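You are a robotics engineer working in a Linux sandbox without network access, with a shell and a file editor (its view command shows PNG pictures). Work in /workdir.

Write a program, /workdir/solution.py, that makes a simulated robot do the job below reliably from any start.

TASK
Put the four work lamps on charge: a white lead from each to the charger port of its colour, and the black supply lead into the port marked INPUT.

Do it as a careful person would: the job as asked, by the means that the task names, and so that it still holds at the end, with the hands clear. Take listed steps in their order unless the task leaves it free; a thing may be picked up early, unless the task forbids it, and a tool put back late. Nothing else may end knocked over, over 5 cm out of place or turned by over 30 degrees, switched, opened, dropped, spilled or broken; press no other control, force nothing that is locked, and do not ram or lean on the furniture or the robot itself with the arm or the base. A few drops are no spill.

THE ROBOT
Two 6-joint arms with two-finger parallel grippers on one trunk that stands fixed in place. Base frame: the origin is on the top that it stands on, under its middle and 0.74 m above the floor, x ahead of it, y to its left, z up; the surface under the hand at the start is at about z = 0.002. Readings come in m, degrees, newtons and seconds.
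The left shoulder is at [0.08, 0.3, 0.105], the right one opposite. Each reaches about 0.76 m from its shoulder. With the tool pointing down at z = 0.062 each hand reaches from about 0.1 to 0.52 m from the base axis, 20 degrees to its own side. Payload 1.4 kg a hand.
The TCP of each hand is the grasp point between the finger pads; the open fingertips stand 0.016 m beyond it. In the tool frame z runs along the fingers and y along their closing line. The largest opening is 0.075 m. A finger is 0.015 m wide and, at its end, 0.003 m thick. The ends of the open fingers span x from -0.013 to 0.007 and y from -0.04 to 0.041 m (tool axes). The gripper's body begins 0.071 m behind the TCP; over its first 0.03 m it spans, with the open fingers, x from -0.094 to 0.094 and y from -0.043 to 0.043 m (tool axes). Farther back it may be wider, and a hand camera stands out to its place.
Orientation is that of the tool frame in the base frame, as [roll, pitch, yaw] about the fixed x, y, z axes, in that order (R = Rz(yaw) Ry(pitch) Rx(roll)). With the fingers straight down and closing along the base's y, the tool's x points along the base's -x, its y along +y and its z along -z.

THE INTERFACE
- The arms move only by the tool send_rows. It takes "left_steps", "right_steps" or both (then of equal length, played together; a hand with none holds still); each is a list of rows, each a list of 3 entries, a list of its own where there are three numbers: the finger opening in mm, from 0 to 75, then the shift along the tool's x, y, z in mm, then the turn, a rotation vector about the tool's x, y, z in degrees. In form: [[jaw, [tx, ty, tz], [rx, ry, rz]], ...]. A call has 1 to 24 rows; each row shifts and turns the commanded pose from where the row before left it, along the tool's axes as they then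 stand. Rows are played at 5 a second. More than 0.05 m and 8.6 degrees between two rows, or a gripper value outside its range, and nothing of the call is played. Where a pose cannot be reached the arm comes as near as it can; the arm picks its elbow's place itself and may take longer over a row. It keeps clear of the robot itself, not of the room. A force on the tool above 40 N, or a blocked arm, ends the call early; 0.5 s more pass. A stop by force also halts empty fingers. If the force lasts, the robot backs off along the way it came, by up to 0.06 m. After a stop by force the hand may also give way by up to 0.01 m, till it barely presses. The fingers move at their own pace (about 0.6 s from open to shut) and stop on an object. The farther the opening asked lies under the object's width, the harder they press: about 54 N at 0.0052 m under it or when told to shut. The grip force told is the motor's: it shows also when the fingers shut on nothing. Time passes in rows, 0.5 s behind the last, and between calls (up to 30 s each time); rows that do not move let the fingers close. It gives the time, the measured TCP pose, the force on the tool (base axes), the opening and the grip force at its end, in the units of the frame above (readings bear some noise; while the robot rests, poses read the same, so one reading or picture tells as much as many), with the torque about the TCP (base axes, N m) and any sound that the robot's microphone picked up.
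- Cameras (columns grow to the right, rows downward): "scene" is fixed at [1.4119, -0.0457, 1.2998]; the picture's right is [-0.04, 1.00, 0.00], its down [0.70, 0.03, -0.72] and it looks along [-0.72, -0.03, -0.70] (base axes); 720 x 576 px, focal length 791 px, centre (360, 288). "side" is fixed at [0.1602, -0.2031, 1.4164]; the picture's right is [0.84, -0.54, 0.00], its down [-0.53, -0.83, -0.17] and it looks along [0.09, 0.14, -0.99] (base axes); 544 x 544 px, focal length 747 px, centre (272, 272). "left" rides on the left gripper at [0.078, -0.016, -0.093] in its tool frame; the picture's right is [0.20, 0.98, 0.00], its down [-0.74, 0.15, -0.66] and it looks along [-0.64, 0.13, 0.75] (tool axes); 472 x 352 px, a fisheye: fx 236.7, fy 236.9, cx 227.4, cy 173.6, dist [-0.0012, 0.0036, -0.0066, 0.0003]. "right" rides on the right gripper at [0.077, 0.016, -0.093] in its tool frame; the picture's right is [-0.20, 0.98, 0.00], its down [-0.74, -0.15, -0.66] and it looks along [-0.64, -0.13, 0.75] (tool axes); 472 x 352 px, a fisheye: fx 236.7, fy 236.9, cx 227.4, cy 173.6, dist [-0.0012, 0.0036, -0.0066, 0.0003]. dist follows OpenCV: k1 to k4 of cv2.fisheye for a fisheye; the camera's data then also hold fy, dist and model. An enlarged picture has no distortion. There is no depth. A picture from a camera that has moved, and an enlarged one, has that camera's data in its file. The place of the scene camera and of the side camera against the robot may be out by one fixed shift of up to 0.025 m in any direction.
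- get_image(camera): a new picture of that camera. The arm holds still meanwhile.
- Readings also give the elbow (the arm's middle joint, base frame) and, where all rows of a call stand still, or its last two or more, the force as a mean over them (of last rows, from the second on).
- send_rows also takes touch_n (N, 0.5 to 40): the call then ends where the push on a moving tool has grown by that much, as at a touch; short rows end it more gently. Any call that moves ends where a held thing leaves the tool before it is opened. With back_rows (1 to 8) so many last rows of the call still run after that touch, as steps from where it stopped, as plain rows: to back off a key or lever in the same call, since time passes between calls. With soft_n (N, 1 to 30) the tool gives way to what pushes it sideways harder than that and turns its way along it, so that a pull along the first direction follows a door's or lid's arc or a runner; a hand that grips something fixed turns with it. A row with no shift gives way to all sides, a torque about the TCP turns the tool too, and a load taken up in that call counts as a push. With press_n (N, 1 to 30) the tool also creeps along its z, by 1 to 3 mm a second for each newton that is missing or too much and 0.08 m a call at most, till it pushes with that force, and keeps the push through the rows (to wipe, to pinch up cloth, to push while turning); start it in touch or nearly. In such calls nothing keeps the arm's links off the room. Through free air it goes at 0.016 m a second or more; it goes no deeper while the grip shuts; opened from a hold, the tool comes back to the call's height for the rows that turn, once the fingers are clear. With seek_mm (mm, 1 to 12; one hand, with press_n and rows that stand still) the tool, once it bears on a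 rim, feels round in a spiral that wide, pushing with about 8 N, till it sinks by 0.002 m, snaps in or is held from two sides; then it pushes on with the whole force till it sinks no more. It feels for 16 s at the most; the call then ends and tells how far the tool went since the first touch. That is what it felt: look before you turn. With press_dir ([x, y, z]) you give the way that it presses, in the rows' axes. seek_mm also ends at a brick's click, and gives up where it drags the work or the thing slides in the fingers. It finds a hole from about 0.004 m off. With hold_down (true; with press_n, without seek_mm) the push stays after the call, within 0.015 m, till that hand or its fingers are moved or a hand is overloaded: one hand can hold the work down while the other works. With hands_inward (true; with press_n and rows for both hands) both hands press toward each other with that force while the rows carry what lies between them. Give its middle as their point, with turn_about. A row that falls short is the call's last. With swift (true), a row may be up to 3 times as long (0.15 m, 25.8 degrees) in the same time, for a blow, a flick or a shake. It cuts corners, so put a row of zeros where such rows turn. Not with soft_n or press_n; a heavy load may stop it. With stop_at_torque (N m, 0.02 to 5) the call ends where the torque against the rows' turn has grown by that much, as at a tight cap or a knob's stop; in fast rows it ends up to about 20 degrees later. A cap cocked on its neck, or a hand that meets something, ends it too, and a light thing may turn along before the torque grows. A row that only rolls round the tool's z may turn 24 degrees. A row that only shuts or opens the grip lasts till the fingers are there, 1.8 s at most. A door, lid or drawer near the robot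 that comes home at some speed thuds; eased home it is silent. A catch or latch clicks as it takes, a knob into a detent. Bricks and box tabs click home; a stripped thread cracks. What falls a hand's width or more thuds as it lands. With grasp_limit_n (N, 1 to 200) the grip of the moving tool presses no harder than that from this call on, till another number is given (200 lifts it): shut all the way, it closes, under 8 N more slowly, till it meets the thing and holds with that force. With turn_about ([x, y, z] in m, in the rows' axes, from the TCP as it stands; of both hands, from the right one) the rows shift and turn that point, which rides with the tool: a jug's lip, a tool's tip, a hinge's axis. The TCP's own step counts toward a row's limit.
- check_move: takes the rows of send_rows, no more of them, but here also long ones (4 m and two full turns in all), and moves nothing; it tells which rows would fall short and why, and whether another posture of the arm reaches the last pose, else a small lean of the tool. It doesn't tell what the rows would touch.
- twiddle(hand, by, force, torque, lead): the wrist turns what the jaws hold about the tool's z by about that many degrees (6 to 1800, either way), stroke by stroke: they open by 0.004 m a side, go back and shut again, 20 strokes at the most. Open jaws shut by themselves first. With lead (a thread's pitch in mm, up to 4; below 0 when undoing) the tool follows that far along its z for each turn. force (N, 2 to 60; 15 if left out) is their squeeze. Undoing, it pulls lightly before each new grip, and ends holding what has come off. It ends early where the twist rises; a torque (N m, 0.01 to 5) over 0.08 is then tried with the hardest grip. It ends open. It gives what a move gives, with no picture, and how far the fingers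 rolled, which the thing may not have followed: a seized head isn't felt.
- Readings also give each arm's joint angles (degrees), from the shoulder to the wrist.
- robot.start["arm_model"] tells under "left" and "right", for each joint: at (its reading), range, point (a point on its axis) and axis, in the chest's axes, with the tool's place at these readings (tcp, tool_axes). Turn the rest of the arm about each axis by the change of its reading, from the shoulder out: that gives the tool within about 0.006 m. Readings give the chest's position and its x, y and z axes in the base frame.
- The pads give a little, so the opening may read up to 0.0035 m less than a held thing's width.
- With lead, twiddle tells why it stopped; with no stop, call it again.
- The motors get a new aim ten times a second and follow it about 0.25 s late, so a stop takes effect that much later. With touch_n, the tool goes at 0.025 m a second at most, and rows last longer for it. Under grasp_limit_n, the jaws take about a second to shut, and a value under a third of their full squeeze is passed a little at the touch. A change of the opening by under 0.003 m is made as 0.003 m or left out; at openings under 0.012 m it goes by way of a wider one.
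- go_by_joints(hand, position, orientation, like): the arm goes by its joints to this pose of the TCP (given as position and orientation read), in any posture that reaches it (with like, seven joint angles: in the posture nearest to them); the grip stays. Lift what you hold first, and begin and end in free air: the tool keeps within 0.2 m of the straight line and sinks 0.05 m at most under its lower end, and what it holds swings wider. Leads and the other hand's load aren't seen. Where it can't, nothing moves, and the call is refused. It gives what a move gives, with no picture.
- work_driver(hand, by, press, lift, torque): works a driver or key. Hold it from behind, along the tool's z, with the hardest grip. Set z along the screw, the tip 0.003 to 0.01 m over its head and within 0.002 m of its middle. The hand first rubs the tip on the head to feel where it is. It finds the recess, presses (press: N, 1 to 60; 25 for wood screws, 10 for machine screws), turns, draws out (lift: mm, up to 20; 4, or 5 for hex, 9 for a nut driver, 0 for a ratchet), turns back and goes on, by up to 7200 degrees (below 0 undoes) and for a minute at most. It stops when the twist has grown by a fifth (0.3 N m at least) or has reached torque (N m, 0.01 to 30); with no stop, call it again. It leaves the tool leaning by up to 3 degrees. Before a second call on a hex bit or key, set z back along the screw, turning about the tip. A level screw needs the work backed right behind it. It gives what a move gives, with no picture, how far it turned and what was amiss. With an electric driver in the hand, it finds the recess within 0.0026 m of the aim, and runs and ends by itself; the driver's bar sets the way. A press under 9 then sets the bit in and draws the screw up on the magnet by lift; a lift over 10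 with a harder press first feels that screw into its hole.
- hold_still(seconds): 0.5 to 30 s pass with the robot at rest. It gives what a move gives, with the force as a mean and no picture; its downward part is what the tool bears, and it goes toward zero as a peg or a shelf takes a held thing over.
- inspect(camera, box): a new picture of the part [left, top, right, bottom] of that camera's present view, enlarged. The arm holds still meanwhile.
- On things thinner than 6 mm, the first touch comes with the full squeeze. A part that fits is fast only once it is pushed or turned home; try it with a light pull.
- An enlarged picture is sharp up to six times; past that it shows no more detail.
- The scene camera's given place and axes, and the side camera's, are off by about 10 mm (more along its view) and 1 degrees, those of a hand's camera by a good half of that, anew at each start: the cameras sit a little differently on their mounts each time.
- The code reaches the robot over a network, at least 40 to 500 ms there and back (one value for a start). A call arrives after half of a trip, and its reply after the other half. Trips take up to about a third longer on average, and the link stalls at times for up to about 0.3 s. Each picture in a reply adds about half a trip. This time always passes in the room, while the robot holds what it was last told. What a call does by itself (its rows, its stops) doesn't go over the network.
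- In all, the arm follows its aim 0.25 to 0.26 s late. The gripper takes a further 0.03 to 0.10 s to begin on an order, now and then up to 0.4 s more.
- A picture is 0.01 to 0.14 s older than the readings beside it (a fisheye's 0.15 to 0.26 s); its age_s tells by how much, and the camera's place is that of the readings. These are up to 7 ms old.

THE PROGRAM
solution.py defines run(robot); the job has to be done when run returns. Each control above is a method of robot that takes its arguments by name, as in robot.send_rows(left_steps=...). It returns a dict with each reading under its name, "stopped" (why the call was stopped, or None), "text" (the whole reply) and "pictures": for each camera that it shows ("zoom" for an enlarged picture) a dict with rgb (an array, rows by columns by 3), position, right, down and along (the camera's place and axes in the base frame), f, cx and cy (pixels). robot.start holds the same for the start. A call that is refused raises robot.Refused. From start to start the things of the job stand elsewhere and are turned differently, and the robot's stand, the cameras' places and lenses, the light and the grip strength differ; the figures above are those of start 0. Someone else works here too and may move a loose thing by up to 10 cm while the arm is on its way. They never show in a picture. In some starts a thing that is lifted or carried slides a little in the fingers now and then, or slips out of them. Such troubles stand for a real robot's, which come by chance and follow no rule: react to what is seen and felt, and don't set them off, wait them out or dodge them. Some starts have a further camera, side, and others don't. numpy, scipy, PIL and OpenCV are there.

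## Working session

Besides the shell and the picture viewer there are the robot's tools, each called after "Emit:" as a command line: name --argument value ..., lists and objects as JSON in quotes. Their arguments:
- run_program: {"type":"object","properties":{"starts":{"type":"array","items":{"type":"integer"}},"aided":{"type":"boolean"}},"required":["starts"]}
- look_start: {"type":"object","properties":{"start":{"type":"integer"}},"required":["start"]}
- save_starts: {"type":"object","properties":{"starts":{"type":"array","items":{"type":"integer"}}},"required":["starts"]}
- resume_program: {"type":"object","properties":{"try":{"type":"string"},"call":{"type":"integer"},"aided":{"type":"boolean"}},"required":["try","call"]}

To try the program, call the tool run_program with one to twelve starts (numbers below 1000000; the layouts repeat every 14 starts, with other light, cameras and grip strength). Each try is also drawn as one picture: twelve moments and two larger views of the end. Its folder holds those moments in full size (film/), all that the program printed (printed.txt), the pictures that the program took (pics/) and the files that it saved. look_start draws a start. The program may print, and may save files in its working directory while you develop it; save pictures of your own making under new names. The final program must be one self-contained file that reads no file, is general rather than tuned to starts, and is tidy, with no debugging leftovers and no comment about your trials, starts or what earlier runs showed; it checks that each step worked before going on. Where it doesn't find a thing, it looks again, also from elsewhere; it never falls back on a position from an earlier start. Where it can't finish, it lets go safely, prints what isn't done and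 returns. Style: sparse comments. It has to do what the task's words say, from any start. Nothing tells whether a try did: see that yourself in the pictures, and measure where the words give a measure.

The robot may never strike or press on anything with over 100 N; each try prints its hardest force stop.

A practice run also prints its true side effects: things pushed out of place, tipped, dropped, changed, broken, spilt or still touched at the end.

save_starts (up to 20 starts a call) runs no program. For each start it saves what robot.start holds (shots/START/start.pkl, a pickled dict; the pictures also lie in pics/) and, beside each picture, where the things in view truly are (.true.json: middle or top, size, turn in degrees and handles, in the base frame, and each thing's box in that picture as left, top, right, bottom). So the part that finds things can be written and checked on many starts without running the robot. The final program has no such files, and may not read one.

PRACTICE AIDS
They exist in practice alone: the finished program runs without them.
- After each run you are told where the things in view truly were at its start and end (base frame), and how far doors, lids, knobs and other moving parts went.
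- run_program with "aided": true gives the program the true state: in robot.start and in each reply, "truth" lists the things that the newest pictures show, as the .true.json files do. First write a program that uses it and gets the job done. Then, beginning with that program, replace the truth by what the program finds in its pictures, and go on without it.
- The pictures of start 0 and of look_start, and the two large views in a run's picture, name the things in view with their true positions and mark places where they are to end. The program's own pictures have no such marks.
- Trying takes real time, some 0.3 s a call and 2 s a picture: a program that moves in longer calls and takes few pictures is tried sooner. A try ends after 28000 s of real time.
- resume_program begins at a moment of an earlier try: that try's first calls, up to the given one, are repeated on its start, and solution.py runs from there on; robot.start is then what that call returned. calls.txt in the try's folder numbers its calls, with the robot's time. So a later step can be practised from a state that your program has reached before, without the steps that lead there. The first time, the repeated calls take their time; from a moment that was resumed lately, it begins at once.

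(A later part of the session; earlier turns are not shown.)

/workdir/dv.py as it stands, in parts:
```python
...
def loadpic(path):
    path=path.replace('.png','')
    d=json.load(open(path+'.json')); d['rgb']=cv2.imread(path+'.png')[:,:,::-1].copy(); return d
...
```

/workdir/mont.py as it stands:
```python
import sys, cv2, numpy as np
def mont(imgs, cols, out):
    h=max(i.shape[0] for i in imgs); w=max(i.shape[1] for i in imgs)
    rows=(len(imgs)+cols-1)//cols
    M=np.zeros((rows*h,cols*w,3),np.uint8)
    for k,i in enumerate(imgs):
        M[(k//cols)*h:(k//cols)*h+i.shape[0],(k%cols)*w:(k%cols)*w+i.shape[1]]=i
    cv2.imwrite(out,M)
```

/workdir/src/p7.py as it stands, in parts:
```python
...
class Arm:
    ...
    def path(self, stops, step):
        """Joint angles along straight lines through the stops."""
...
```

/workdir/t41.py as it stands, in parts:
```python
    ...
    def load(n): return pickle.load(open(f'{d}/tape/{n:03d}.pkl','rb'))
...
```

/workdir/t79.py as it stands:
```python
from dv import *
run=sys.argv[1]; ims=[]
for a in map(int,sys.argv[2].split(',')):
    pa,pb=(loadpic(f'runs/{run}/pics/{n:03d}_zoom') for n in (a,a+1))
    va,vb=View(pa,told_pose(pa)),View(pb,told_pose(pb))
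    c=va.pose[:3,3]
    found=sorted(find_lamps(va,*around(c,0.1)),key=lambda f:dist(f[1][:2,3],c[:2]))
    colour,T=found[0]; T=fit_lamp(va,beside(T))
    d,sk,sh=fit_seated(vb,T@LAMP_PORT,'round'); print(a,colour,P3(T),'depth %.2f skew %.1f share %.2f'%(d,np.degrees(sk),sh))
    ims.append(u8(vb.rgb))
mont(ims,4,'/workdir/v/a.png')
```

View /workdir/v/a.png

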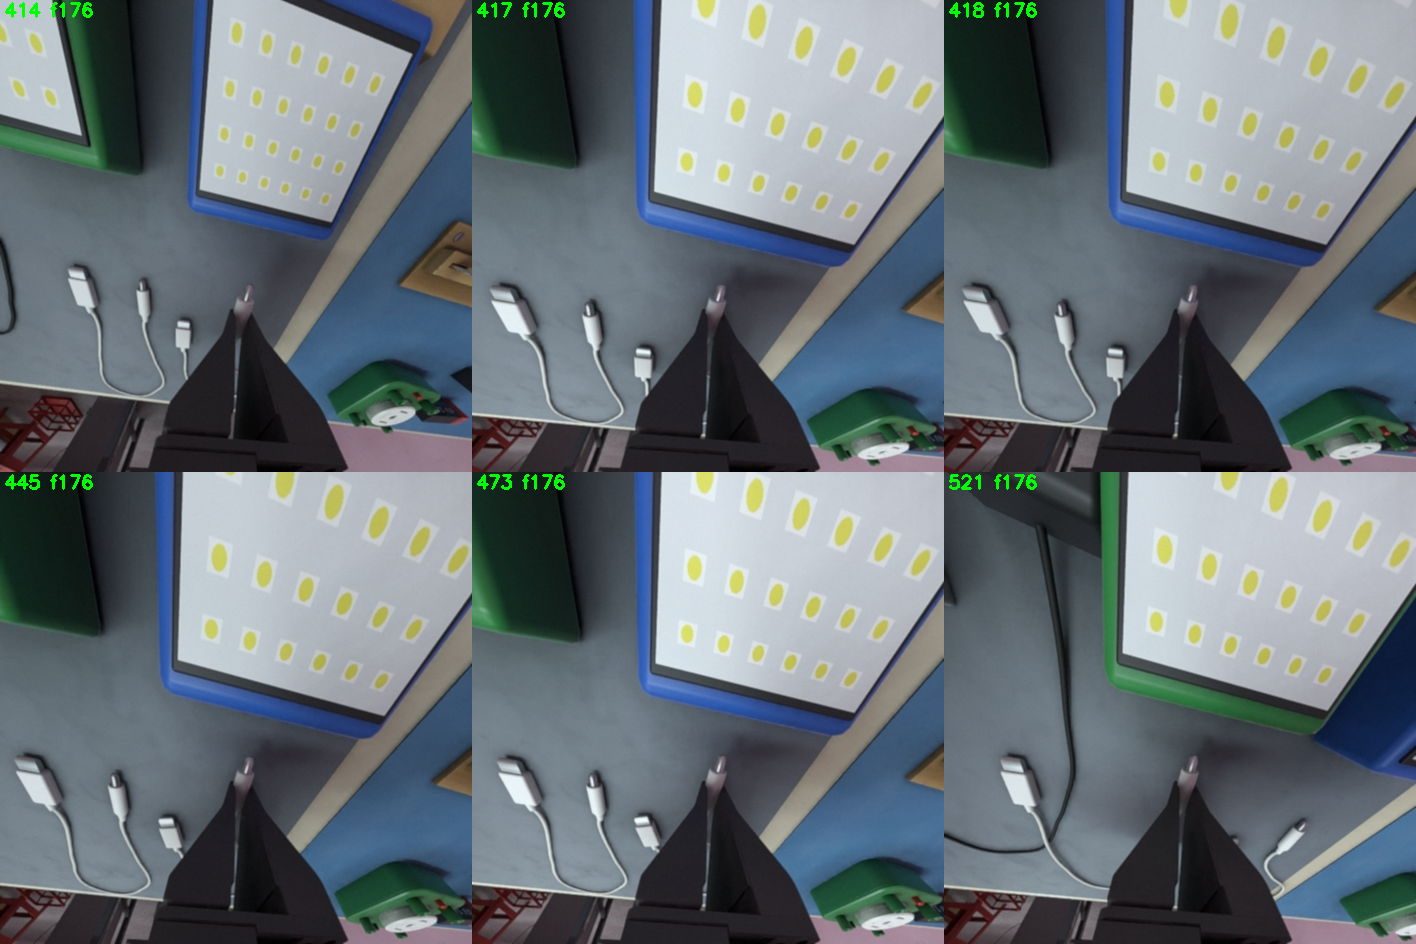

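```bash
cd /workdir; python - <<'E'
s=open('t79.py').read()
s=s.replace("run=sys.argv[1]; ims=[]","""run=sys.argv[1]; ims=[]
calls=[int(l.split()[0]) for l in open(f'runs/{run}/calls.txt') if l.split()[-1]=='inspect']; files=sorted(glob.glob(f'runs/{run}/pics/*_zoom.png'),key=lambda f:int(os.path.basename(f).split('_')[0])); print(len(calls),len(files)); F=dict(zip(calls[::-1],files[::-1]))""")
s=s.replace("loadpic(f'runs/{run}/pics/{n:03d}_zoom')","loadpic(F[n])")
open('t79.py','w').write(s)
E
python t79.py 035_start142 711,716,737,742
```

```text
279 279
711 blue (186 209 55, -3) depth 9.64 skew 0.7 share 1.00
716 green (185 105 55, -4) depth 9.56 skew 0.1 share 1.00
737 yellow (178 -242 65, 0) depth 9.31 skew 0.5 share 1.00
742 red (178 -368 65, 1) depth 9.37 skew 0.4 share 1.00
```

View /workdir/v/a.png

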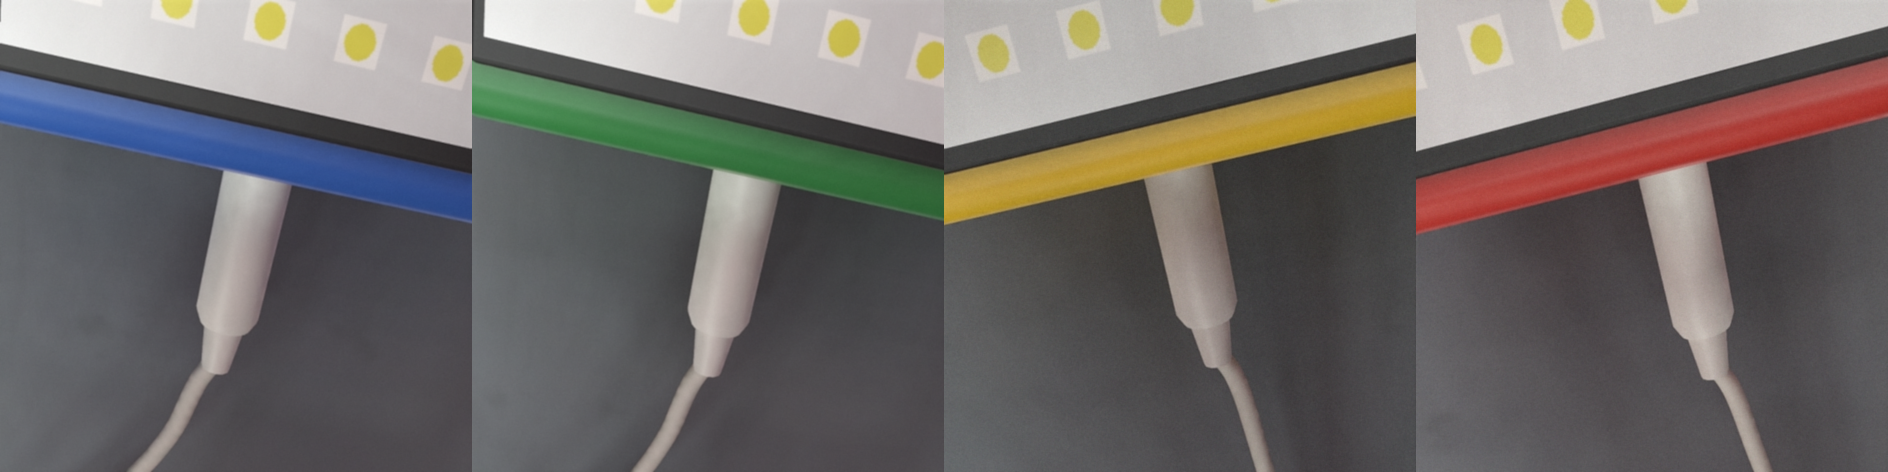

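View /workdir/runs/035_start142/film.png

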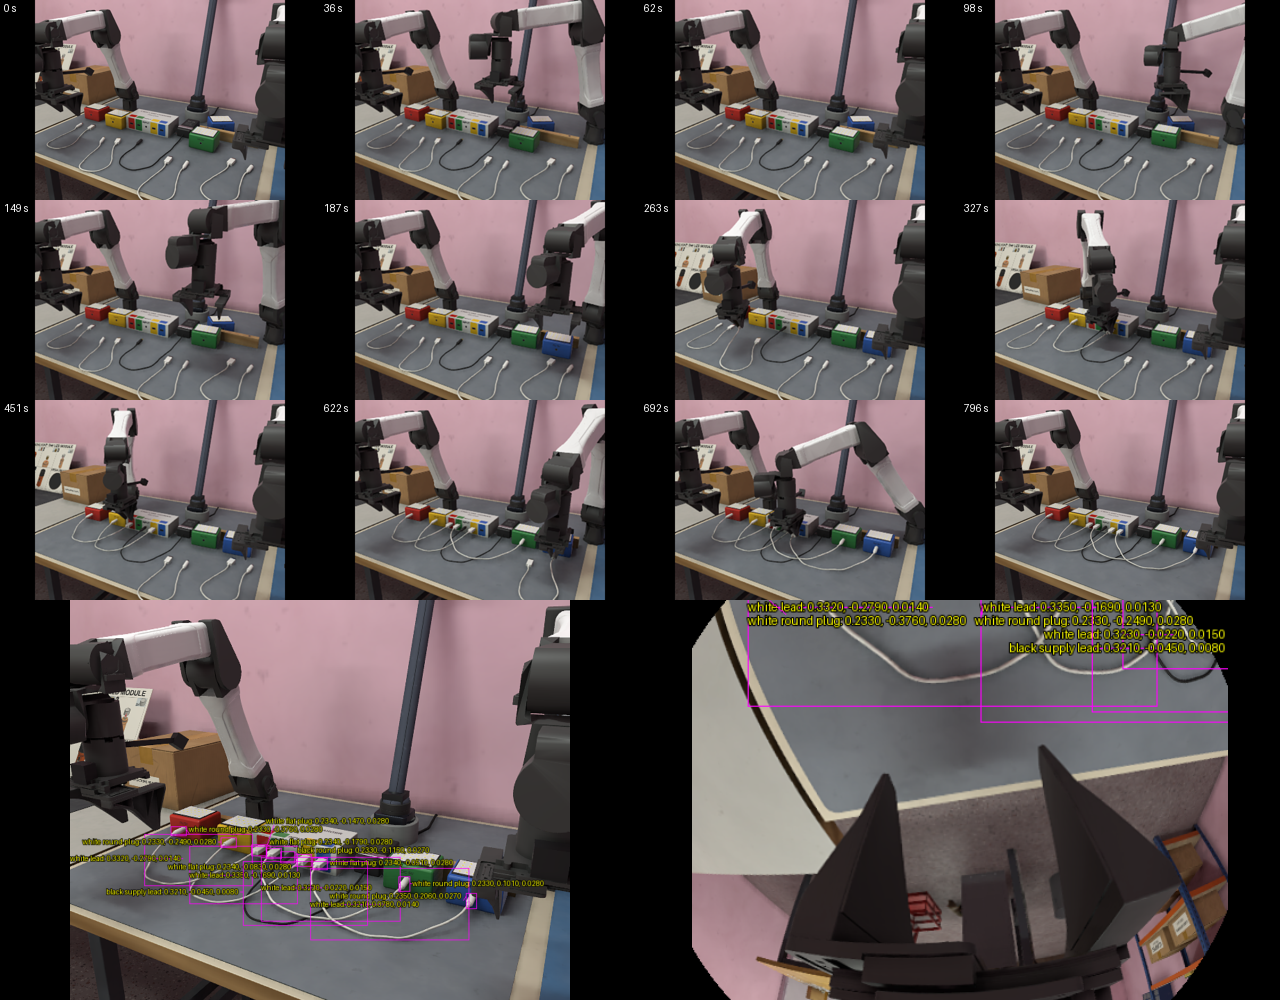

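Emit:
run_program --starts '[147,148,5003,21877,48611,90234,173019,266542,381907,504476,719358,987653]'

```text
start 147: the program ran to its end; ended at 917 s after 756 calls; force stops 0; side effects: none; picture: runs/036_start147/film.png
truly, at the start (base frame, m): white lead middle [0.447, -0.338, 0.004]; white flat plug middle [0.338, -0.347, 0.007], turned 105.0 degrees; white round plug middle [0.355, -0.397, 0.007], turned 110.0 degrees; white lead middle [0.494, -0.235, 0.002]; white flat plug middle [0.379, -0.206, 0.007], turned 80.0 degrees; white round plug middle [0.397, -0.263, 0.007], turned 91.0 degrees; white lead middle [0.378, -0.043, 0.004]; white flat plug middle [0.269, -0.057, 0.007], turned 83.0 degrees; white round plug middle [0.275, -0.004, 0.007], turned 83.0 degrees; white lead middle [0.397, 0.106, 0.004]; white flat plug middle [0.289, 0.089, 0.007], turned 85.0 degrees; white round plug middle [0.294, 0.143, 0.007], turned 85.0 degrees; black supply lead middle [0.35, -0.038, 0.006]; black round plug middle [0.309, -0.139, 0.007], turned 90.0 degrees; lantern deck middle [0.382, 0.468, 0.028], turned 82.0 degrees; led board middle [0.211, 0.382, 0.043], turned 90.0 degrees
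truly, at the end (base frame, m): white lead middle [0.33, -0.285, 0.014]; white flat plug middle [0.234, -0.179, 0.028], turned 90.0 degrees; white round plug middle [0.234, -0.391, 0.028], turned 91.0 degrees; white lead middle [0.334, -0.172, 0.012]; white flat plug middle [0.234, -0.083, 0.028], turned 90.0 degrees; white round plug middle [0.233, -0.257, 0.028], turned 90.0 degrees; white lead middle [0.323, -0.026, 0.014]; white flat plug middle [0.234, -0.147, 0.028], turned 90.0 degrees; white round plug middle [0.233, 0.099, 0.028], turned 90.0 degrees; white lead middle [0.322, 0.075, 0.013]; white flat plug middle [0.234, -0.051, 0.028], turned 90.0 degrees; white round plug middle [0.233, 0.2, 0.028], turned 90.0 degrees; black supply lead middle [0.318, -0.023, 0.008]; black round plug middle [0.233, -0.115, 0.028], turned 90.0 degrees; lantern deck middle [0.382, 0.468, 0.028], turned 82.0 degrees; led board middle [0.211, 0.382, 0.043], turned 90.0 degrees

start 148: the program ran to its end; ended at 914 s after 726 calls; force stops 0; side effects: none; picture: runs/036_start148/film.png
truly, at the start (base frame, m): white lead middle [0.455, -0.302, 0.004]; white flat plug middle [0.348, -0.324, 0.007], turned 116.0 degrees; white round plug middle [0.372, -0.373, 0.007], turned 116.0 degrees; white lead middle [0.388, -0.166, 0.004]; white flat plug middle [0.279, -0.167, 0.007], turned 105.0 degrees; white round plug middle [0.292, -0.22, 0.007], turned 105.0 degrees; white lead middle [0.432, 0.063, 0.004]; white flat plug middle [0.327, 0.092, 0.007], turned 61.0 degrees; white round plug middle [0.353, 0.139, 0.007], turned 61.0 degrees; white lead middle [0.391, 0.208, 0.004]; white flat plug middle [0.286, 0.178, 0.007], turned 91.0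 degrees; white round plug middle [0.285, 0.232, 0.007], turned 91.0 degrees; black supply lead middle [0.348, -0.029, 0.004]; black round plug middle [0.298, -0.103, 0.007], turned 83.0 degrees; lantern deck middle [0.382, 0.468, 0.028], turned 82.0 degrees; led board middle [0.211, 0.382, 0.043], turned 90.0 degrees
truly, at the end (base frame, m): white lead middle [0.33, -0.285, 0.014]; white flat plug middle [0.234, -0.179, 0.028], turned 90.0 degrees; white round plug middle [0.233, -0.387, 0.028], turned 91.0 degrees; white lead middle [0.334, -0.176, 0.013]; white flat plug middle [0.234, -0.083, 0.028], turned 90.0 degrees; white round plug middle [0.233, -0.264, 0.028], turned 90.0 degrees; white lead middle [0.326, -0.031, 0.015]; white flat plug middle [0.234, -0.147, 0.028], turned 90.0 degrees; white round plug middle [0.234, 0.087, 0.028], turned 88.0 degrees; white lead middle [0.32, 0.078, 0.015]; white flat plug middle [0.234, -0.051, 0.028], turned 89.0 degrees; white round plug middle [0.233, 0.208, 0.028], turned 89.0 degrees; black supply lead middle [0.322, -0.04, 0.007]; black round plug middle [0.233, -0.115, 0.027], turned 90.0 degrees; lantern deck middle [0.382, 0.468, 0.028], turned 82.0 degrees; led board middle [0.211, 0.382, 0.043], turned 90.0 degrees

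start 5003: the program ran to its end; ended at 1059 s after 795 calls; force stops 0; side effects: none; picture: runs/036_start5003/film.png
truly, at the start (base frame, m): white lead middle [0.467, -0.339, 0.004]; white flat plug middle [0.357, -0.343, 0.007], turned 107.0 degrees; white round plug middle [0.373, -0.395, 0.007], turned 107.0 degrees; white lead middle [0.491, -0.224, 0.002]; white flat plug middle [0.399, -0.165, 0.007], turned 72.0 degrees; white round plug middle [0.382, -0.216, 0.007], turned 72.0 degrees; white lead middle [0.402, 0.011, 0.004]; white flat plug middle [0.297, -0.021, 0.007], turned 93.0 degrees; white round plug middle [0.294, 0.033, 0.007], turned 93.0 degrees; white lead middle [0.425, 0.171, 0.004]; white flat plug middle [0.318, 0.146, 0.007], turned 89.0 degrees; white round plug middle [0.319, 0.2, 0.007], turned 89.0 degrees; black supply lead middle [0.347, -0.023, 0.005]; black round plug middle [0.294, -0.085, 0.007], turned 85.0 degrees; lantern deck middle [0.382, 0.468, 0.028], turned 82.0 degrees; yellow work lamp middle [0.207, -0.263, 0.028], turned 84.0 degrees
truly, at the end (base frame, m): white lead middle [0.33, -0.282, 0.014]; white flat plug middle [0.234, -0.179, 0.027], turned 91.0 degrees; white round plug middle [0.233, -0.388, 0.028], turned 91.0 degrees; white lead middle [0.334, -0.173, 0.013]; white flat plug middle [0.234, -0.083, 0.028], turned 90.0 degrees; white round plug middle [0.233, -0.263, 0.028], turned 91.0 degrees; white lead middle [0.323, -0.024, 0.014]; white flat plug middle [0.234, -0.147, 0.028], turned 90.0 degrees; white round plug middle [0.233, 0.097, 0.028], turned 90.0 degrees; white lead middle [0.322, 0.076, 0.014]; white flat plug middle [0.234, -0.051, 0.028],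 turned 90.0 degrees; white round plug middle [0.233, 0.2, 0.028], turned 90.0 degrees; black supply lead middle [0.321, -0.05, 0.009]; black round plug middle [0.233, -0.115, 0.028], turned 91.0 degrees; lantern deck middle [0.382, 0.468, 0.028], turned 82.0 degrees; led board middle [0.211, 0.382, 0.043], turned 90.0 degrees

start 21877: the program ran to its end; ended at 1413 s after 941 calls; force stops 0; side effects: none; picture: runs/036_start21877/film.png
truly, at the start (base frame, m): white lead middle [0.425, -0.318, 0.004]; white flat plug middle [0.316, -0.332, 0.007], turned 112.0 degrees; white round plug middle [0.336, -0.382, 0.007], turned 112.0 degrees; white lead middle [0.351, -0.189, 0.004]; white flat plug middle [0.245, -0.164, 0.007], turned 91.0 degrees; white round plug middle [0.245, -0.218, 0.007], turned 91.0 degrees; white lead middle [0.423, 0.091, 0.004]; white flat plug middle [0.314, 0.077, 0.007], turned 83.0 degrees; white round plug middle [0.321, 0.131, 0.007], turned 83.0 degrees; white lead middle [0.296, 0.186, 0.004]; white flat plug middle [0.187, 0.179, 0.007], turned 79.0 degrees; white round plug middle [0.197, 0.232, 0.007], turned 79.0 degrees; black supply lead middle [0.36, -0.025, 0.004]; black round plug middle [0.334, -0.106, 0.007], turned 87.0 degrees; lantern deck middle [0.382, 0.468, 0.028], turned 82.0 degrees; led board middle [0.211, 0.382, 0.043], turned 90.0 degrees
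truly, at the end (base frame, m): white lead middle [0.33, -0.285, 0.013]; white flat plug middle [0.234, -0.179, 0.028], turned 90.0 degrees; white round plug middle [0.233, -0.388, 0.027], turned 90.0 degrees; white lead middle [0.332, -0.182, 0.013]; white flat plug middle [0.234, -0.083, 0.028], turned 89.0 degrees; white round plug middle [0.233, -0.281, 0.028], turned 91.0 degrees; white lead middle [0.326, -0.031, 0.015]; white flat plug middle [0.234, -0.147, 0.028], turned 91.0 degrees; white round plug middle [0.233, 0.087, 0.028], turned 89.0 degrees; white lead middle [0.322, 0.075, 0.013]; white flat plug middle [0.234, -0.051, 0.027], turned 90.0 degrees; white round plug middle [0.233, 0.201, 0.028], turned 89.0 degrees; black supply lead middle [0.321, -0.044, 0.008]; black round plug middle [0.233, -0.115, 0.028], turned 90.0 degrees; lantern deck middle [0.382, 0.468, 0.028], turned 82.0 degrees; led board middle [0.211, 0.382, 0.043], turned 90.0 degrees

start 48611: the program ran to its end; ended at 1161 s after 783 calls; force stops 0; side effects: none; picture: runs/036_start48611/film.png
truly, at the start (base frame, m): white lead middle [0.425, -0.378, 0.004]; white flat plug middle [0.316, -0.371, 0.007], turned 101.0 degrees; white round plug middle [0.326, -0.424, 0.007], turned 101.0 degrees; white lead middle [0.408, -0.273, 0.004]; white flat plug middle [0.3, -0.26, 0.007], turned 97.0 degrees; white round plug middle [0.306, -0.313, 0.007], turned 97.0 degrees; white lead middle [0.43, 0.058, 0.004]; white flat plug middle [0.321, 0.054, 0.007], turned 78.0 degrees; white round plug middle [0.332, 0.107, 0.007], turned 78.0 degrees; white lead middle [0.41, 0.198, 0.004]; white flat plug middle [0.3, 0.196, 0.007], turned 77.0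 degrees; white round plug middle [0.313, 0.248, 0.007], turned 77.0 degrees; black supply lead middle [0.358, -0.017, 0.004]; black round plug middle [0.326, -0.086, 0.007], turned 91.0 degrees; lantern deck middle [0.382, 0.468, 0.028], turned 82.0 degrees; led board middle [0.211, 0.382, 0.043], turned 90.0 degrees
truly, at the end (base frame, m): white lead middle [0.332, -0.277, 0.014]; white flat plug middle [0.234, -0.179, 0.028], turned 91.0 degrees; white round plug middle [0.233, -0.375, 0.028], turned 91.0 degrees; white lead middle [0.334, -0.176, 0.014]; white flat plug middle [0.234, -0.083, 0.028], turned 90.0 degrees; white round plug middle [0.233, -0.266, 0.028], turned 91.0 degrees; white lead middle [0.322, -0.021, 0.014]; white flat plug middle [0.234, -0.147, 0.028], turned 90.0 degrees; white round plug middle [0.233, 0.104, 0.028], turned 90.0 degrees; white lead middle [0.317, 0.083, 0.014]; white flat plug middle [0.234, -0.051, 0.028], turned 90.0 degrees; white round plug middle [0.233, 0.218, 0.028], turned 90.0 degrees; black supply lead middle [0.321, -0.045, 0.007]; black round plug middle [0.233, -0.115, 0.027], turned 91.0 degrees; lantern deck middle [0.382, 0.468, 0.028], turned 82.0 degrees; led board middle [0.211, 0.382, 0.043], turned 90.0 degrees

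start 90234: the program ran to its end; ended at 895 s after 797 calls; force stops 0; side effects: none; picture: runs/036_start90234/film.png
truly, at the start (base frame, m): white lead middle [0.417, -0.486, 0.004]; white flat plug middle [0.33, -0.431, 0.007], turned 66.0 degrees; white round plug middle [0.304, -0.475, 0.007], turned 73.0 degrees; white lead middle [0.405, -0.38, 0.004]; white flat plug middle [0.326, -0.307, 0.007], turned 59.0 degrees; white round plug middle [0.299, -0.353, 0.007], turned 62.0 degrees; white lead middle [0.419, 0.008, 0.004]; white flat plug middle [0.315, -0.024, 0.007], turned 93.0 degrees; white round plug middle [0.312, 0.03, 0.007], turned 93.0 degrees; white lead middle [0.331, 0.128, 0.004]; white flat plug middle [0.241, 0.066, 0.007], turned 110.0 degrees; white round plug middle [0.222, 0.117, 0.007], turned 110.0 degrees; black supply lead middle [0.348, -0.124, 0.004]; black round plug middle [0.297, -0.184, 0.007], turned 86.0 degrees; lantern deck middle [0.382, 0.368, 0.028], turned 82.0 degrees; led board middle [0.211, 0.282, 0.043], turned 90.0 degrees
truly, at the end (base frame, m): white lead middle [0.331, -0.38, 0.014]; white flat plug middle [0.234, -0.279, 0.028], turned 90.0 degrees; white round plug middle [0.233, -0.48, 0.027], turned 90.0 degrees; white lead middle [0.333, -0.279, 0.013]; white flat plug middle [0.234, -0.183, 0.028], turned 90.0 degrees; white round plug middle [0.234, -0.371, 0.028], turned 90.0 degrees; white lead middle [0.326, -0.129, 0.015]; white flat plug middle [0.234, -0.247, 0.028], turned 90.0 degrees; white round plug middle [0.233, -0.012, 0.028], turned 90.0 degrees; white lead middle [0.319, -0.019, 0.014]; white flat plug middle [0.234, -0.151, 0.028], turned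 90.0 degrees; white round plug middle [0.233, 0.104, 0.028], turned 90.0 degrees; black supply lead middle [0.321, -0.145, 0.008]; black round plug middle [0.233, -0.215, 0.028], turned 91.0 degrees; lantern deck middle [0.382, 0.368, 0.028], turned 82.0 degrees; led board middle [0.211, 0.282, 0.043], turned 90.0 degrees

start 173019: the program ran to its end; ended at 992 s after 774 calls; force stops 0; side effects: none; picture: runs/036_start173019/film.png
truly, at the start (base frame, m): white lead middle [0.447, -0.338, 0.004]; white flat plug middle [0.338, -0.347, 0.007], turned 105.0 degrees; white round plug middle [0.355, -0.397, 0.007], turned 110.0 degrees; white lead middle [0.494, -0.235, 0.002]; white flat plug middle [0.379, -0.206, 0.007], turned 80.0 degrees; white round plug middle [0.397, -0.263, 0.007], turned 91.0 degrees; white lead middle [0.378, -0.043, 0.004]; white flat plug middle [0.269, -0.057, 0.007], turned 83.0 degrees; white round plug middle [0.275, -0.004, 0.007], turned 83.0 degrees; white lead middle [0.397, 0.106, 0.004]; white flat plug middle [0.289, 0.089, 0.007], turned 85.0 degrees; white round plug middle [0.294, 0.143, 0.007], turned 85.0 degrees; black supply lead middle [0.35, -0.038, 0.006]; black round plug middle [0.309, -0.139, 0.007], turned 90.0 degrees; lantern deck middle [0.382, 0.468, 0.028], turned 82.0 degrees; led board middle [0.211, 0.382, 0.043], turned 90.0 degrees
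truly, at the end (base frame, m): white lead middle [0.33, -0.285, 0.014]; white flat plug middle [0.234, -0.179, 0.028], turned 90.0 degrees; white round plug middle [0.234, -0.39, 0.028], turned 91.0 degrees; white lead middle [0.334, -0.172, 0.012]; white flat plug middle [0.234, -0.083, 0.028], turned 90.0 degrees; white round plug middle [0.234, -0.257, 0.028], turned 90.0 degrees; white lead middle [0.323, -0.026, 0.014]; white flat plug middle [0.234, -0.147, 0.028], turned 90.0 degrees; white round plug middle [0.233, 0.099, 0.028], turned 89.0 degrees; white lead middle [0.321, 0.076, 0.014]; white flat plug middle [0.234, -0.051, 0.027], turned 89.0 degrees; white round plug middle [0.233, 0.201, 0.028], turned 90.0 degrees; black supply lead middle [0.318, -0.024, 0.007]; black round plug middle [0.233, -0.115, 0.028], turned 90.0 degrees; lantern deck middle [0.382, 0.468, 0.028], turned 82.0 degrees; led board middle [0.211, 0.382, 0.043], turned 90.0 degrees

start 266542: the program ran to its end; ended at 906 s after 810 calls; force stops 0; side effects: none; picture: runs/036_start266542/film.png
truly, at the start (base frame, m): white lead middle [0.426, -0.427, 0.004]; white flat plug middle [0.353, -0.346, 0.007], turned 56.0 degrees; white round plug middle [0.323, -0.39, 0.007], turned 56.0 degrees; white lead middle [0.426, -0.218, 0.004]; white flat plug middle [0.321, -0.247, 0.007], turned 120.0 degrees; white round plug middle [0.347, -0.294, 0.007], turned 120.0 degrees; white lead middle [0.501, 0.108, 0.0]; white flat plug middle [0.418, 0.038, 0.007], turned 116.0 degrees; white round plug middle [0.395, 0.086, 0.007], turned 116.0 degrees; white lead middle [0.421, 0.134, 0.006]; white flat plug middle [0.315, 0.093, 0.007], turned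 82.0 degrees; white round plug middle [0.322, 0.147, 0.007], turned 82.0 degrees; black supply lead middle [0.348, -0.047, 0.004]; black round plug middle [0.308, -0.154, 0.007], turned 82.0 degrees; lantern deck middle [0.382, 0.468, 0.028], turned 82.0 degrees; yellow work lamp middle [0.212, -0.267, 0.028], turned 88.0 degrees
truly, at the end (base frame, m): white lead middle [0.331, -0.279, 0.014]; white flat plug middle [0.234, -0.179, 0.028], turned 90.0 degrees; white round plug middle [0.233, -0.38, 0.028], turned 91.0 degrees; white lead middle [0.333, -0.176, 0.013]; white flat plug middle [0.234, -0.083, 0.029], turned 90.0 degrees; white round plug middle [0.233, -0.268, 0.028], turned 90.0 degrees; white lead middle [0.325, -0.029, 0.015]; white flat plug middle [0.234, -0.147, 0.028], turned 90.0 degrees; white round plug middle [0.233, 0.088, 0.027], turned 90.0 degrees; white lead middle [0.321, 0.079, 0.014]; white flat plug middle [0.234, -0.051, 0.027], turned 90.0 degrees; white round plug middle [0.233, 0.199, 0.028], turned 89.0 degrees; black supply lead middle [0.322, -0.038, 0.008]; black round plug middle [0.233, -0.115, 0.028], turned 90.0 degrees; lantern deck middle [0.382, 0.468, 0.028], turned 82.0 degrees; led board middle [0.211, 0.382, 0.043], turned 90.0 degrees

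start 381907: the program ran to its end; ended at 1339 s after 985 calls; force stops 0; side effects: none; picture: runs/036_start381907/film.png
truly, at the start (base frame, m): white lead middle [0.456, -0.355, 0.004]; white flat plug middle [0.348, -0.374, 0.007], turned 115.0 degrees; white round plug middle [0.37, -0.423, 0.007], turned 115.0 degrees; white lead middle [0.411, -0.257, 0.004]; white flat plug middle [0.303, -0.268, 0.007], turned 110.0 degrees; white round plug middle [0.321, -0.319, 0.007], turned 110.0 degrees; white lead middle [0.502, 0.06, 0.001]; white flat plug middle [0.395, 0.037, 0.007], turned 88.0 degrees; white round plug middle [0.397, 0.091, 0.007], turned 88.0 degrees; white lead middle [0.395, 0.246, 0.004]; white flat plug middle [0.3, 0.193, 0.007], turned 105.0 degrees; white round plug middle [0.286, 0.245, 0.007], turned 105.0 degrees; black supply lead middle [0.353, -0.036, 0.004]; black round plug middle [0.321, -0.144, 0.007], turned 91.0 degrees; lantern deck middle [0.382, 0.468, 0.028], turned 82.0 degrees; yellow work lamp middle [0.208, -0.271, 0.028], turned 95.0 degrees
truly, at the end (base frame, m): white lead middle [0.328, -0.267, 0.015]; white flat plug middle [0.234, -0.179, 0.028], turned 91.0 degrees; white round plug middle [0.234, -0.386, 0.028], turned 93.0 degrees; white lead middle [0.333, -0.178, 0.014]; white flat plug middle [0.234, -0.083, 0.028], turned 90.0 degrees; white round plug middle [0.233, -0.271, 0.028], turned 90.0 degrees; white lead middle [0.325, -0.027, 0.014]; white flat plug middle [0.234, -0.147, 0.028], turned 90.0 degrees; white round plug middle [0.233, 0.092, 0.028], turned 89.0 degrees; white lead middle [0.323, 0.071, 0.014]; white flat plug middle [0.234, -0.051, 0.027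], turned 90.0 degrees; white round plug middle [0.233, 0.195, 0.028], turned 89.0 degrees; black supply lead middle [0.322, -0.035, 0.007]; black round plug middle [0.233, -0.115, 0.028], turned 91.0 degrees; lantern deck middle [0.382, 0.468, 0.028], turned 82.0 degrees; led board middle [0.211, 0.382, 0.043], turned 90.0 degrees

start 504476: the program ran to its end; ended at 1081 s after 863 calls; force stops 0; side effects: none; picture: runs/036_start504476/film.png
truly, at the start (base frame, m): white lead middle [0.456, -0.433, 0.003]; white flat plug middle [0.363, -0.376, 0.007], turned 73.0 degrees; white round plug middle [0.347, -0.427, 0.007], turned 73.0 degrees; white lead middle [0.434, -0.193, 0.004]; white flat plug middle [0.33, -0.228, 0.007], turned 123.0 degrees; white round plug middle [0.359, -0.274, 0.007], turned 123.0 degrees; white lead middle [0.42, 0.056, 0.004]; white flat plug middle [0.313, 0.078, 0.007], turned 64.0 degrees; white round plug middle [0.336, 0.127, 0.007], turned 64.0 degrees; white lead middle [0.491, 0.221, 0.002]; white flat plug middle [0.387, 0.188, 0.007], turned 93.0 degrees; white round plug middle [0.384, 0.242, 0.007], turned 93.0 degrees; black supply lead middle [0.353, -0.018, 0.004]; black round plug middle [0.308, -0.081, 0.007], turned 92.0 degrees; lantern deck middle [0.382, 0.468, 0.028], turned 82.0 degrees; yellow work lamp middle [0.205, -0.259, 0.028], turned 95.0 degrees
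truly, at the end (base frame, m): white lead middle [0.331, -0.281, 0.014]; white flat plug middle [0.234, -0.179, 0.027], turned 90.0 degrees; white round plug middle [0.233, -0.38, 0.028], turned 90.0 degrees; white lead middle [0.334, -0.172, 0.013]; white flat plug middle [0.234, -0.083, 0.028], turned 90.0 degrees; white round plug middle [0.233, -0.259, 0.028], turned 91.0 degrees; white lead middle [0.325, -0.029, 0.015]; white flat plug middle [0.234, -0.147, 0.028], turned 90.0 degrees; white round plug middle [0.233, 0.089, 0.028], turned 90.0 degrees; white lead middle [0.321, 0.077, 0.014]; white flat plug middle [0.234, -0.051, 0.028], turned 90.0 degrees; white round plug middle [0.233, 0.203, 0.028], turned 90.0 degrees; black supply lead middle [0.321, -0.047, 0.008]; black round plug middle [0.233, -0.115, 0.028], turned 90.0 degrees; lantern deck middle [0.382, 0.468, 0.028], turned 82.0 degrees; led board middle [0.211, 0.382, 0.043], turned 90.0 degrees

start 719358: the program ran to its end; ended at 1014 s after 783 calls; force stops 0; side effects: none; picture: runs/036_start719358/film.png
truly, at the start (base frame, m): white lead middle [0.426, -0.427, 0.004]; white flat plug middle [0.353, -0.346, 0.007], turned 56.0 degrees; white round plug middle [0.323, -0.39, 0.007], turned 56.0 degrees; white lead middle [0.426, -0.218, 0.004]; white flat plug middle [0.321, -0.247, 0.007], turned 120.0 degrees; white round plug middle [0.347, -0.294, 0.007], turned 120.0 degrees; white lead middle [0.501, 0.108, 0.0]; white flat plug middle [0.418, 0.038, 0.007], turned 116.0 degrees; white round plug middle [0.395, 0.086, 0.007], turned 116.0 degrees; white lead middle [0.421, 0.134, 0.006]; white flat plug middle [0.315, 0.093, 0.007], turned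 82.0 degrees; white round plug middle [0.322, 0.147, 0.007], turned 82.0 degrees; black supply lead middle [0.348, -0.047, 0.004]; black round plug middle [0.308, -0.154, 0.007], turned 82.0 degrees; lantern deck middle [0.382, 0.468, 0.028], turned 82.0 degrees; yellow work lamp middle [0.212, -0.267, 0.028], turned 88.0 degrees
truly, at the end (base frame, m): white lead middle [0.331, -0.281, 0.014]; white flat plug middle [0.234, -0.179, 0.028], turned 90.0 degrees; white round plug middle [0.233, -0.379, 0.027], turned 90.0 degrees; white lead middle [0.333, -0.177, 0.013]; white flat plug middle [0.234, -0.083, 0.028], turned 90.0 degrees; white round plug middle [0.233, -0.267, 0.028], turned 90.0 degrees; white lead middle [0.326, -0.029, 0.015]; white flat plug middle [0.234, -0.147, 0.028], turned 90.0 degrees; white round plug middle [0.234, 0.087, 0.028], turned 90.0 degrees; white lead middle [0.322, 0.076, 0.014]; white flat plug middle [0.234, -0.051, 0.027], turned 89.0 degrees; white round plug middle [0.233, 0.195, 0.028], turned 90.0 degrees; black supply lead middle [0.322, -0.038, 0.007]; black round plug middle [0.233, -0.115, 0.027], turned 90.0 degrees; lantern deck middle [0.382, 0.468, 0.028], turned 82.0 degrees; led board middle [0.211, 0.382, 0.043], turned 90.0 degrees

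start 987653: the program ran to its end; ended at 1376 s after 839 calls; force stops 0; side effects: none; picture: runs/036_start987653/film.png
truly, at the start (base frame, m): white lead middle [0.425, -0.318, 0.004]; white flat plug middle [0.316, -0.332, 0.007], turned 112.0 degrees; white round plug middle [0.336, -0.382, 0.007], turned 112.0 degrees; white lead middle [0.351, -0.189, 0.004]; white flat plug middle [0.245, -0.164, 0.007], turned 91.0 degrees; white round plug middle [0.245, -0.218, 0.007], turned 91.0 degrees; white lead middle [0.423, 0.091, 0.004]; white flat plug middle [0.314, 0.077, 0.007], turned 83.0 degrees; white round plug middle [0.321, 0.131, 0.007], turned 83.0 degrees; white lead middle [0.296, 0.186, 0.004]; white flat plug middle [0.187, 0.179, 0.007], turned 79.0 degrees; white round plug middle [0.197, 0.232, 0.007], turned 79.0 degrees; black supply lead middle [0.36, -0.025, 0.004]; black round plug middle [0.334, -0.106, 0.007], turned 87.0 degrees; lantern deck middle [0.382, 0.468, 0.028], turned 82.0 degrees; yellow work lamp middle [0.201, -0.281, 0.028], turned 93.0 degrees
truly, at the end (base frame, m): white lead middle [0.33, -0.285, 0.014]; white flat plug middle [0.234, -0.179, 0.028], turned 90.0 degrees; white round plug middle [0.233, -0.388, 0.028], turned 90.0 degrees; white lead middle [0.332, -0.182, 0.013]; white flat plug middle [0.234, -0.083, 0.028], turned 89.0 degrees; white round plug middle [0.234, -0.281, 0.028], turned 91.0 degrees; white lead middle [0.325, -0.029, 0.016]; white flat plug middle [0.234, -0.147, 0.028], turned 90.0 degrees; white round plug middle [0.233, 0.088, 0.028], turned 90.0 degrees; white lead middle [0.322, 0.075, 0.014]; white flat plug middle [0.234, -0.051, 0.028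], turned 90.0 degrees; white round plug middle [0.233, 0.199, 0.028], turned 90.0 degrees; black supply lead middle [0.321, -0.044, 0.008]; black round plug middle [0.233, -0.115, 0.028], turned 90.0 degrees; lantern deck middle [0.382, 0.468, 0.028], turned 82.0 degrees; yellow work lamp middle [0.185, -0.282, 0.028], turned 90.0 degrees
```

```bash
cd /workdir; cmp solution.py old/solution_final_035.py && echo same; cmp solution.py runs/036_start381907/solution.py && echo same_as_run; for r in runs/03[56]_start*; do echo -n "$(basename $r): [$(cat $r/printed.txt)] gbj $(grep -c go_by_joints $r/calls.txt) chk $(grep -c check_move $r/calls.txt) insp $(grep -c inspect $r/calls.txt); "; echo; done; ls runs/036_start381907/film; awk '{print $4,$5,$6,$7}' runs/036_start381907/calls.txt | sort | uniq -c
```

```text
same
same_as_run
035_start135: [] gbj 10 chk 74 insp 279; 
035_start136: [] gbj 12 chk 87 insp 305; 
035_start137: [] gbj 11 chk 64 insp 280; 
035_start138: [] gbj 12 chk 73 insp 290; 
035_start139: [] gbj 10 chk 67 insp 266; 
035_start140: [] gbj 12 chk 76 insp 307; 
035_start141: [] gbj 10 chk 60 insp 268; 
035_start142: [] gbj 10 chk 70 insp 279; 
035_start143: [] gbj 12 chk 61 insp 285; 
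035_start144: [] gbj 10 chk 56 insp 275; 
035_start145: [] gbj 11 chk 69 insp 275; 
035_start146: [] gbj 10 chk 75 insp 272; 
036_start147: [] gbj 10 chk 65 insp 281; 
036_start148: [] gbj 10 chk 61 insp 275; 
036_start173019: [] gbj 10 chk 65 insp 292; 
036_start21877: [] gbj 13 chk 104 insp 336; 
036_start266542: [] gbj 12 chk 78 insp 300; 
036_start381907: [] gbj 14 chk 105 insp 367; 
036_start48611: [] gbj 11 chk 78 insp 289; 
036_start5003: [] gbj 12 chk 87 insp 298; 
036_start504476: [] gbj 12 chk 89 insp 313; 
036_start719358: [] gbj 11 chk 58 insp 288; 
036_start90234: [] gbj 12 chk 78 insp 283; 
036_start987653: [] gbj 11 chk 98 insp 299; 
00_0s.png
01_40s.png
02_88s.png
03_139s.png
04_206s.png
05_324s.png
06_448s.png
07_682s.png
08_801s.png
09_950s.png
10_1171s.png
11_1339s.png
    105 check_move   
     14 go_by_joints   
    367 inspect   
    499 send_rows   
```

View /workdir/runs/036_start381907/film.png

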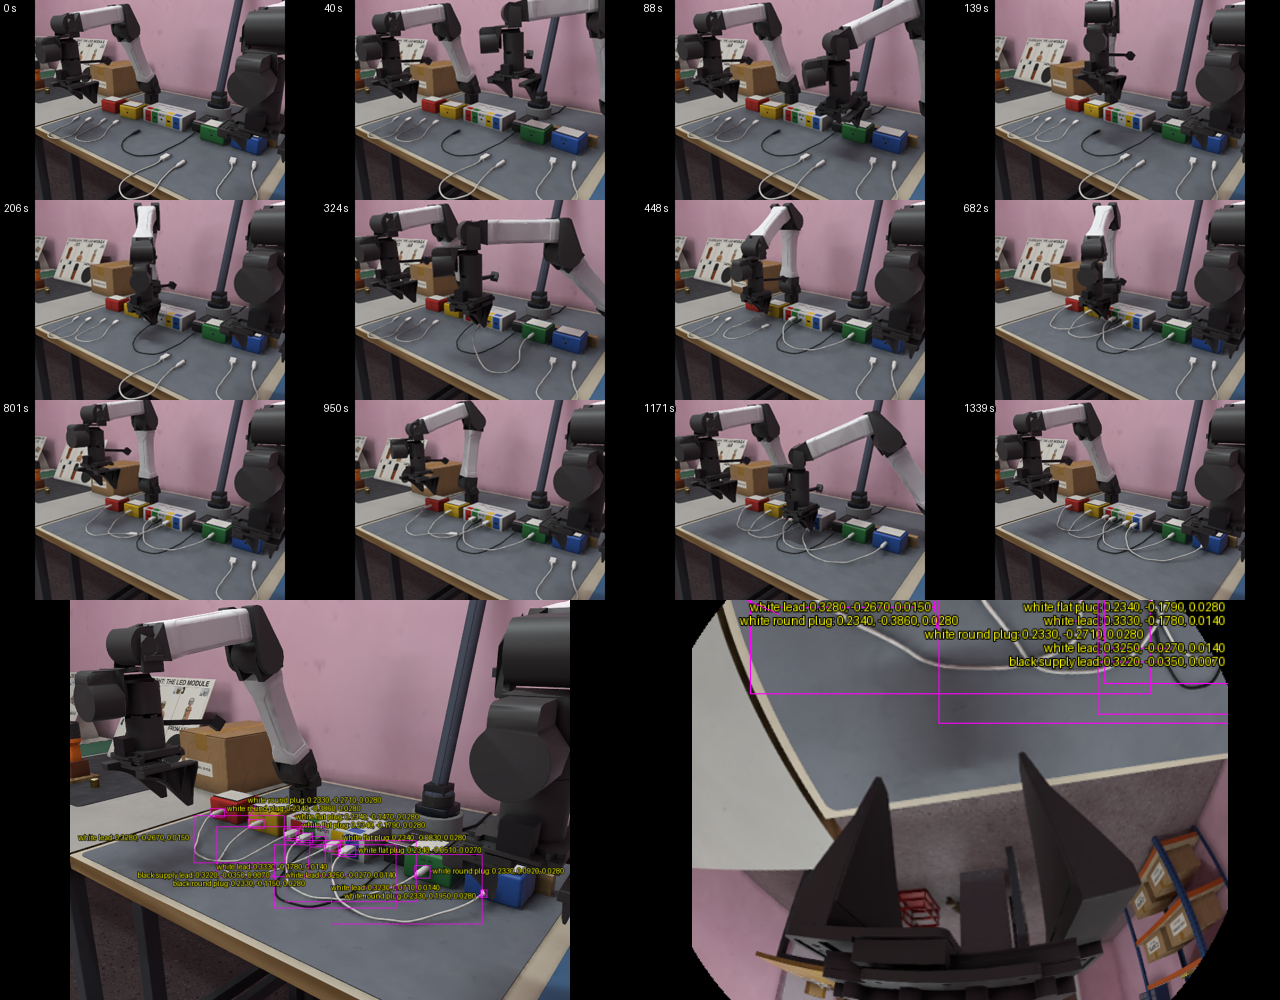

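```bash
cd /workdir; cat > t80.py <<'E'
from dv import *
run=sys.argv[1]; t0,t1,N=float(sys.argv[2]),float(sys.argv[3]),int(sys.argv[4])
C=[(int(l.split()[0]),float(l.split()[1])) for l in open(f'runs/{run}/calls.txt') if l.split()[-1]=='inspect']
files=sorted(glob.glob(f'runs/{run}/pics/*_zoom.png'),key=lambda f:int(os.path.basename(f).split('_')[0]))
S=[(n,t,f) for (n,t),f in zip(C,files) if t0<=t<=t1]
print(' '.join('%.0f:(%.0f %.0f %.0f)'%(t,*np.array(json.load(open(f[:-4]+'.json'))['position'])*1000) for n,t,f in S))
ims=[]
for k in np.unique(np.linspace(0,len(S)-1,N).round().astype(int)):
    n,t,f=S[k]; im=cv2.resize(cv2.imread(f),(256,256),interpolation=cv2.INTER_AREA); cv2.putText(im,'%.0f s'%t,(4,16),0,.55,(0,255,0),2); ims.append(im)
mont(ims,6,'/workdir/v/a.png')
E
python t80.py 036_start381907 645 835 24
```

```text
651:(231 -319 164) 656:(185 -156 175) 658:(190 -160 134) 658:(190 -160 134) 661:(183 -159 134) 663:(173 -159 134) 667:(170 -159 135) 669:(163 -159 134) 672:(162 -160 136) 674:(161 -160 136) 676:(160 -160 137) 678:(159 -160 138) 680:(158 -160 138) 690:(177 -159 177) 690:(178 -159 177) 693:(202 -178 179) 693:(202 -178 179) 694:(202 -178 179) 697:(190 -162 160) 699:(190 -161 152) 703:(190 -161 131) 707:(189 -184 132) 709:(188 -184 133) 711:(185 -184 134) 713:(184 -184 134) 716:(183 -184 133) 718:(181 -184 133) 720:(180 -184 133) 722:(179 -184 133) 724:(184 -184 132) 727:(185 -183 132) 729:(183 -183 130) 731:(184 -185 131) 733:(185 -184 131) 735:(184 -183 132) 737:(185 -182 132) 739:(183 -183 129) 741:(184 -186 129) 744:(185 -185 130) 746:(184 -184 130) 748:(185 -182 130) 750:(183 -182 127) 752:(187 -182 130) 763:(183 -161 176) 763:(183 -161 176) 766:(201 -176 178) 766:(201 -176 178) 768:(176 -146 178) 770:(176 -146 178) 776:(151 -378 195) 780:(222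 -156 176) 782:(252 -156 177) 786:(232 -132 175) 794:(218 -389 244) 802:(220 -285 244) 809:(220 -179 244) 817:(222 -75 244) 831:(220 -1 242)
```

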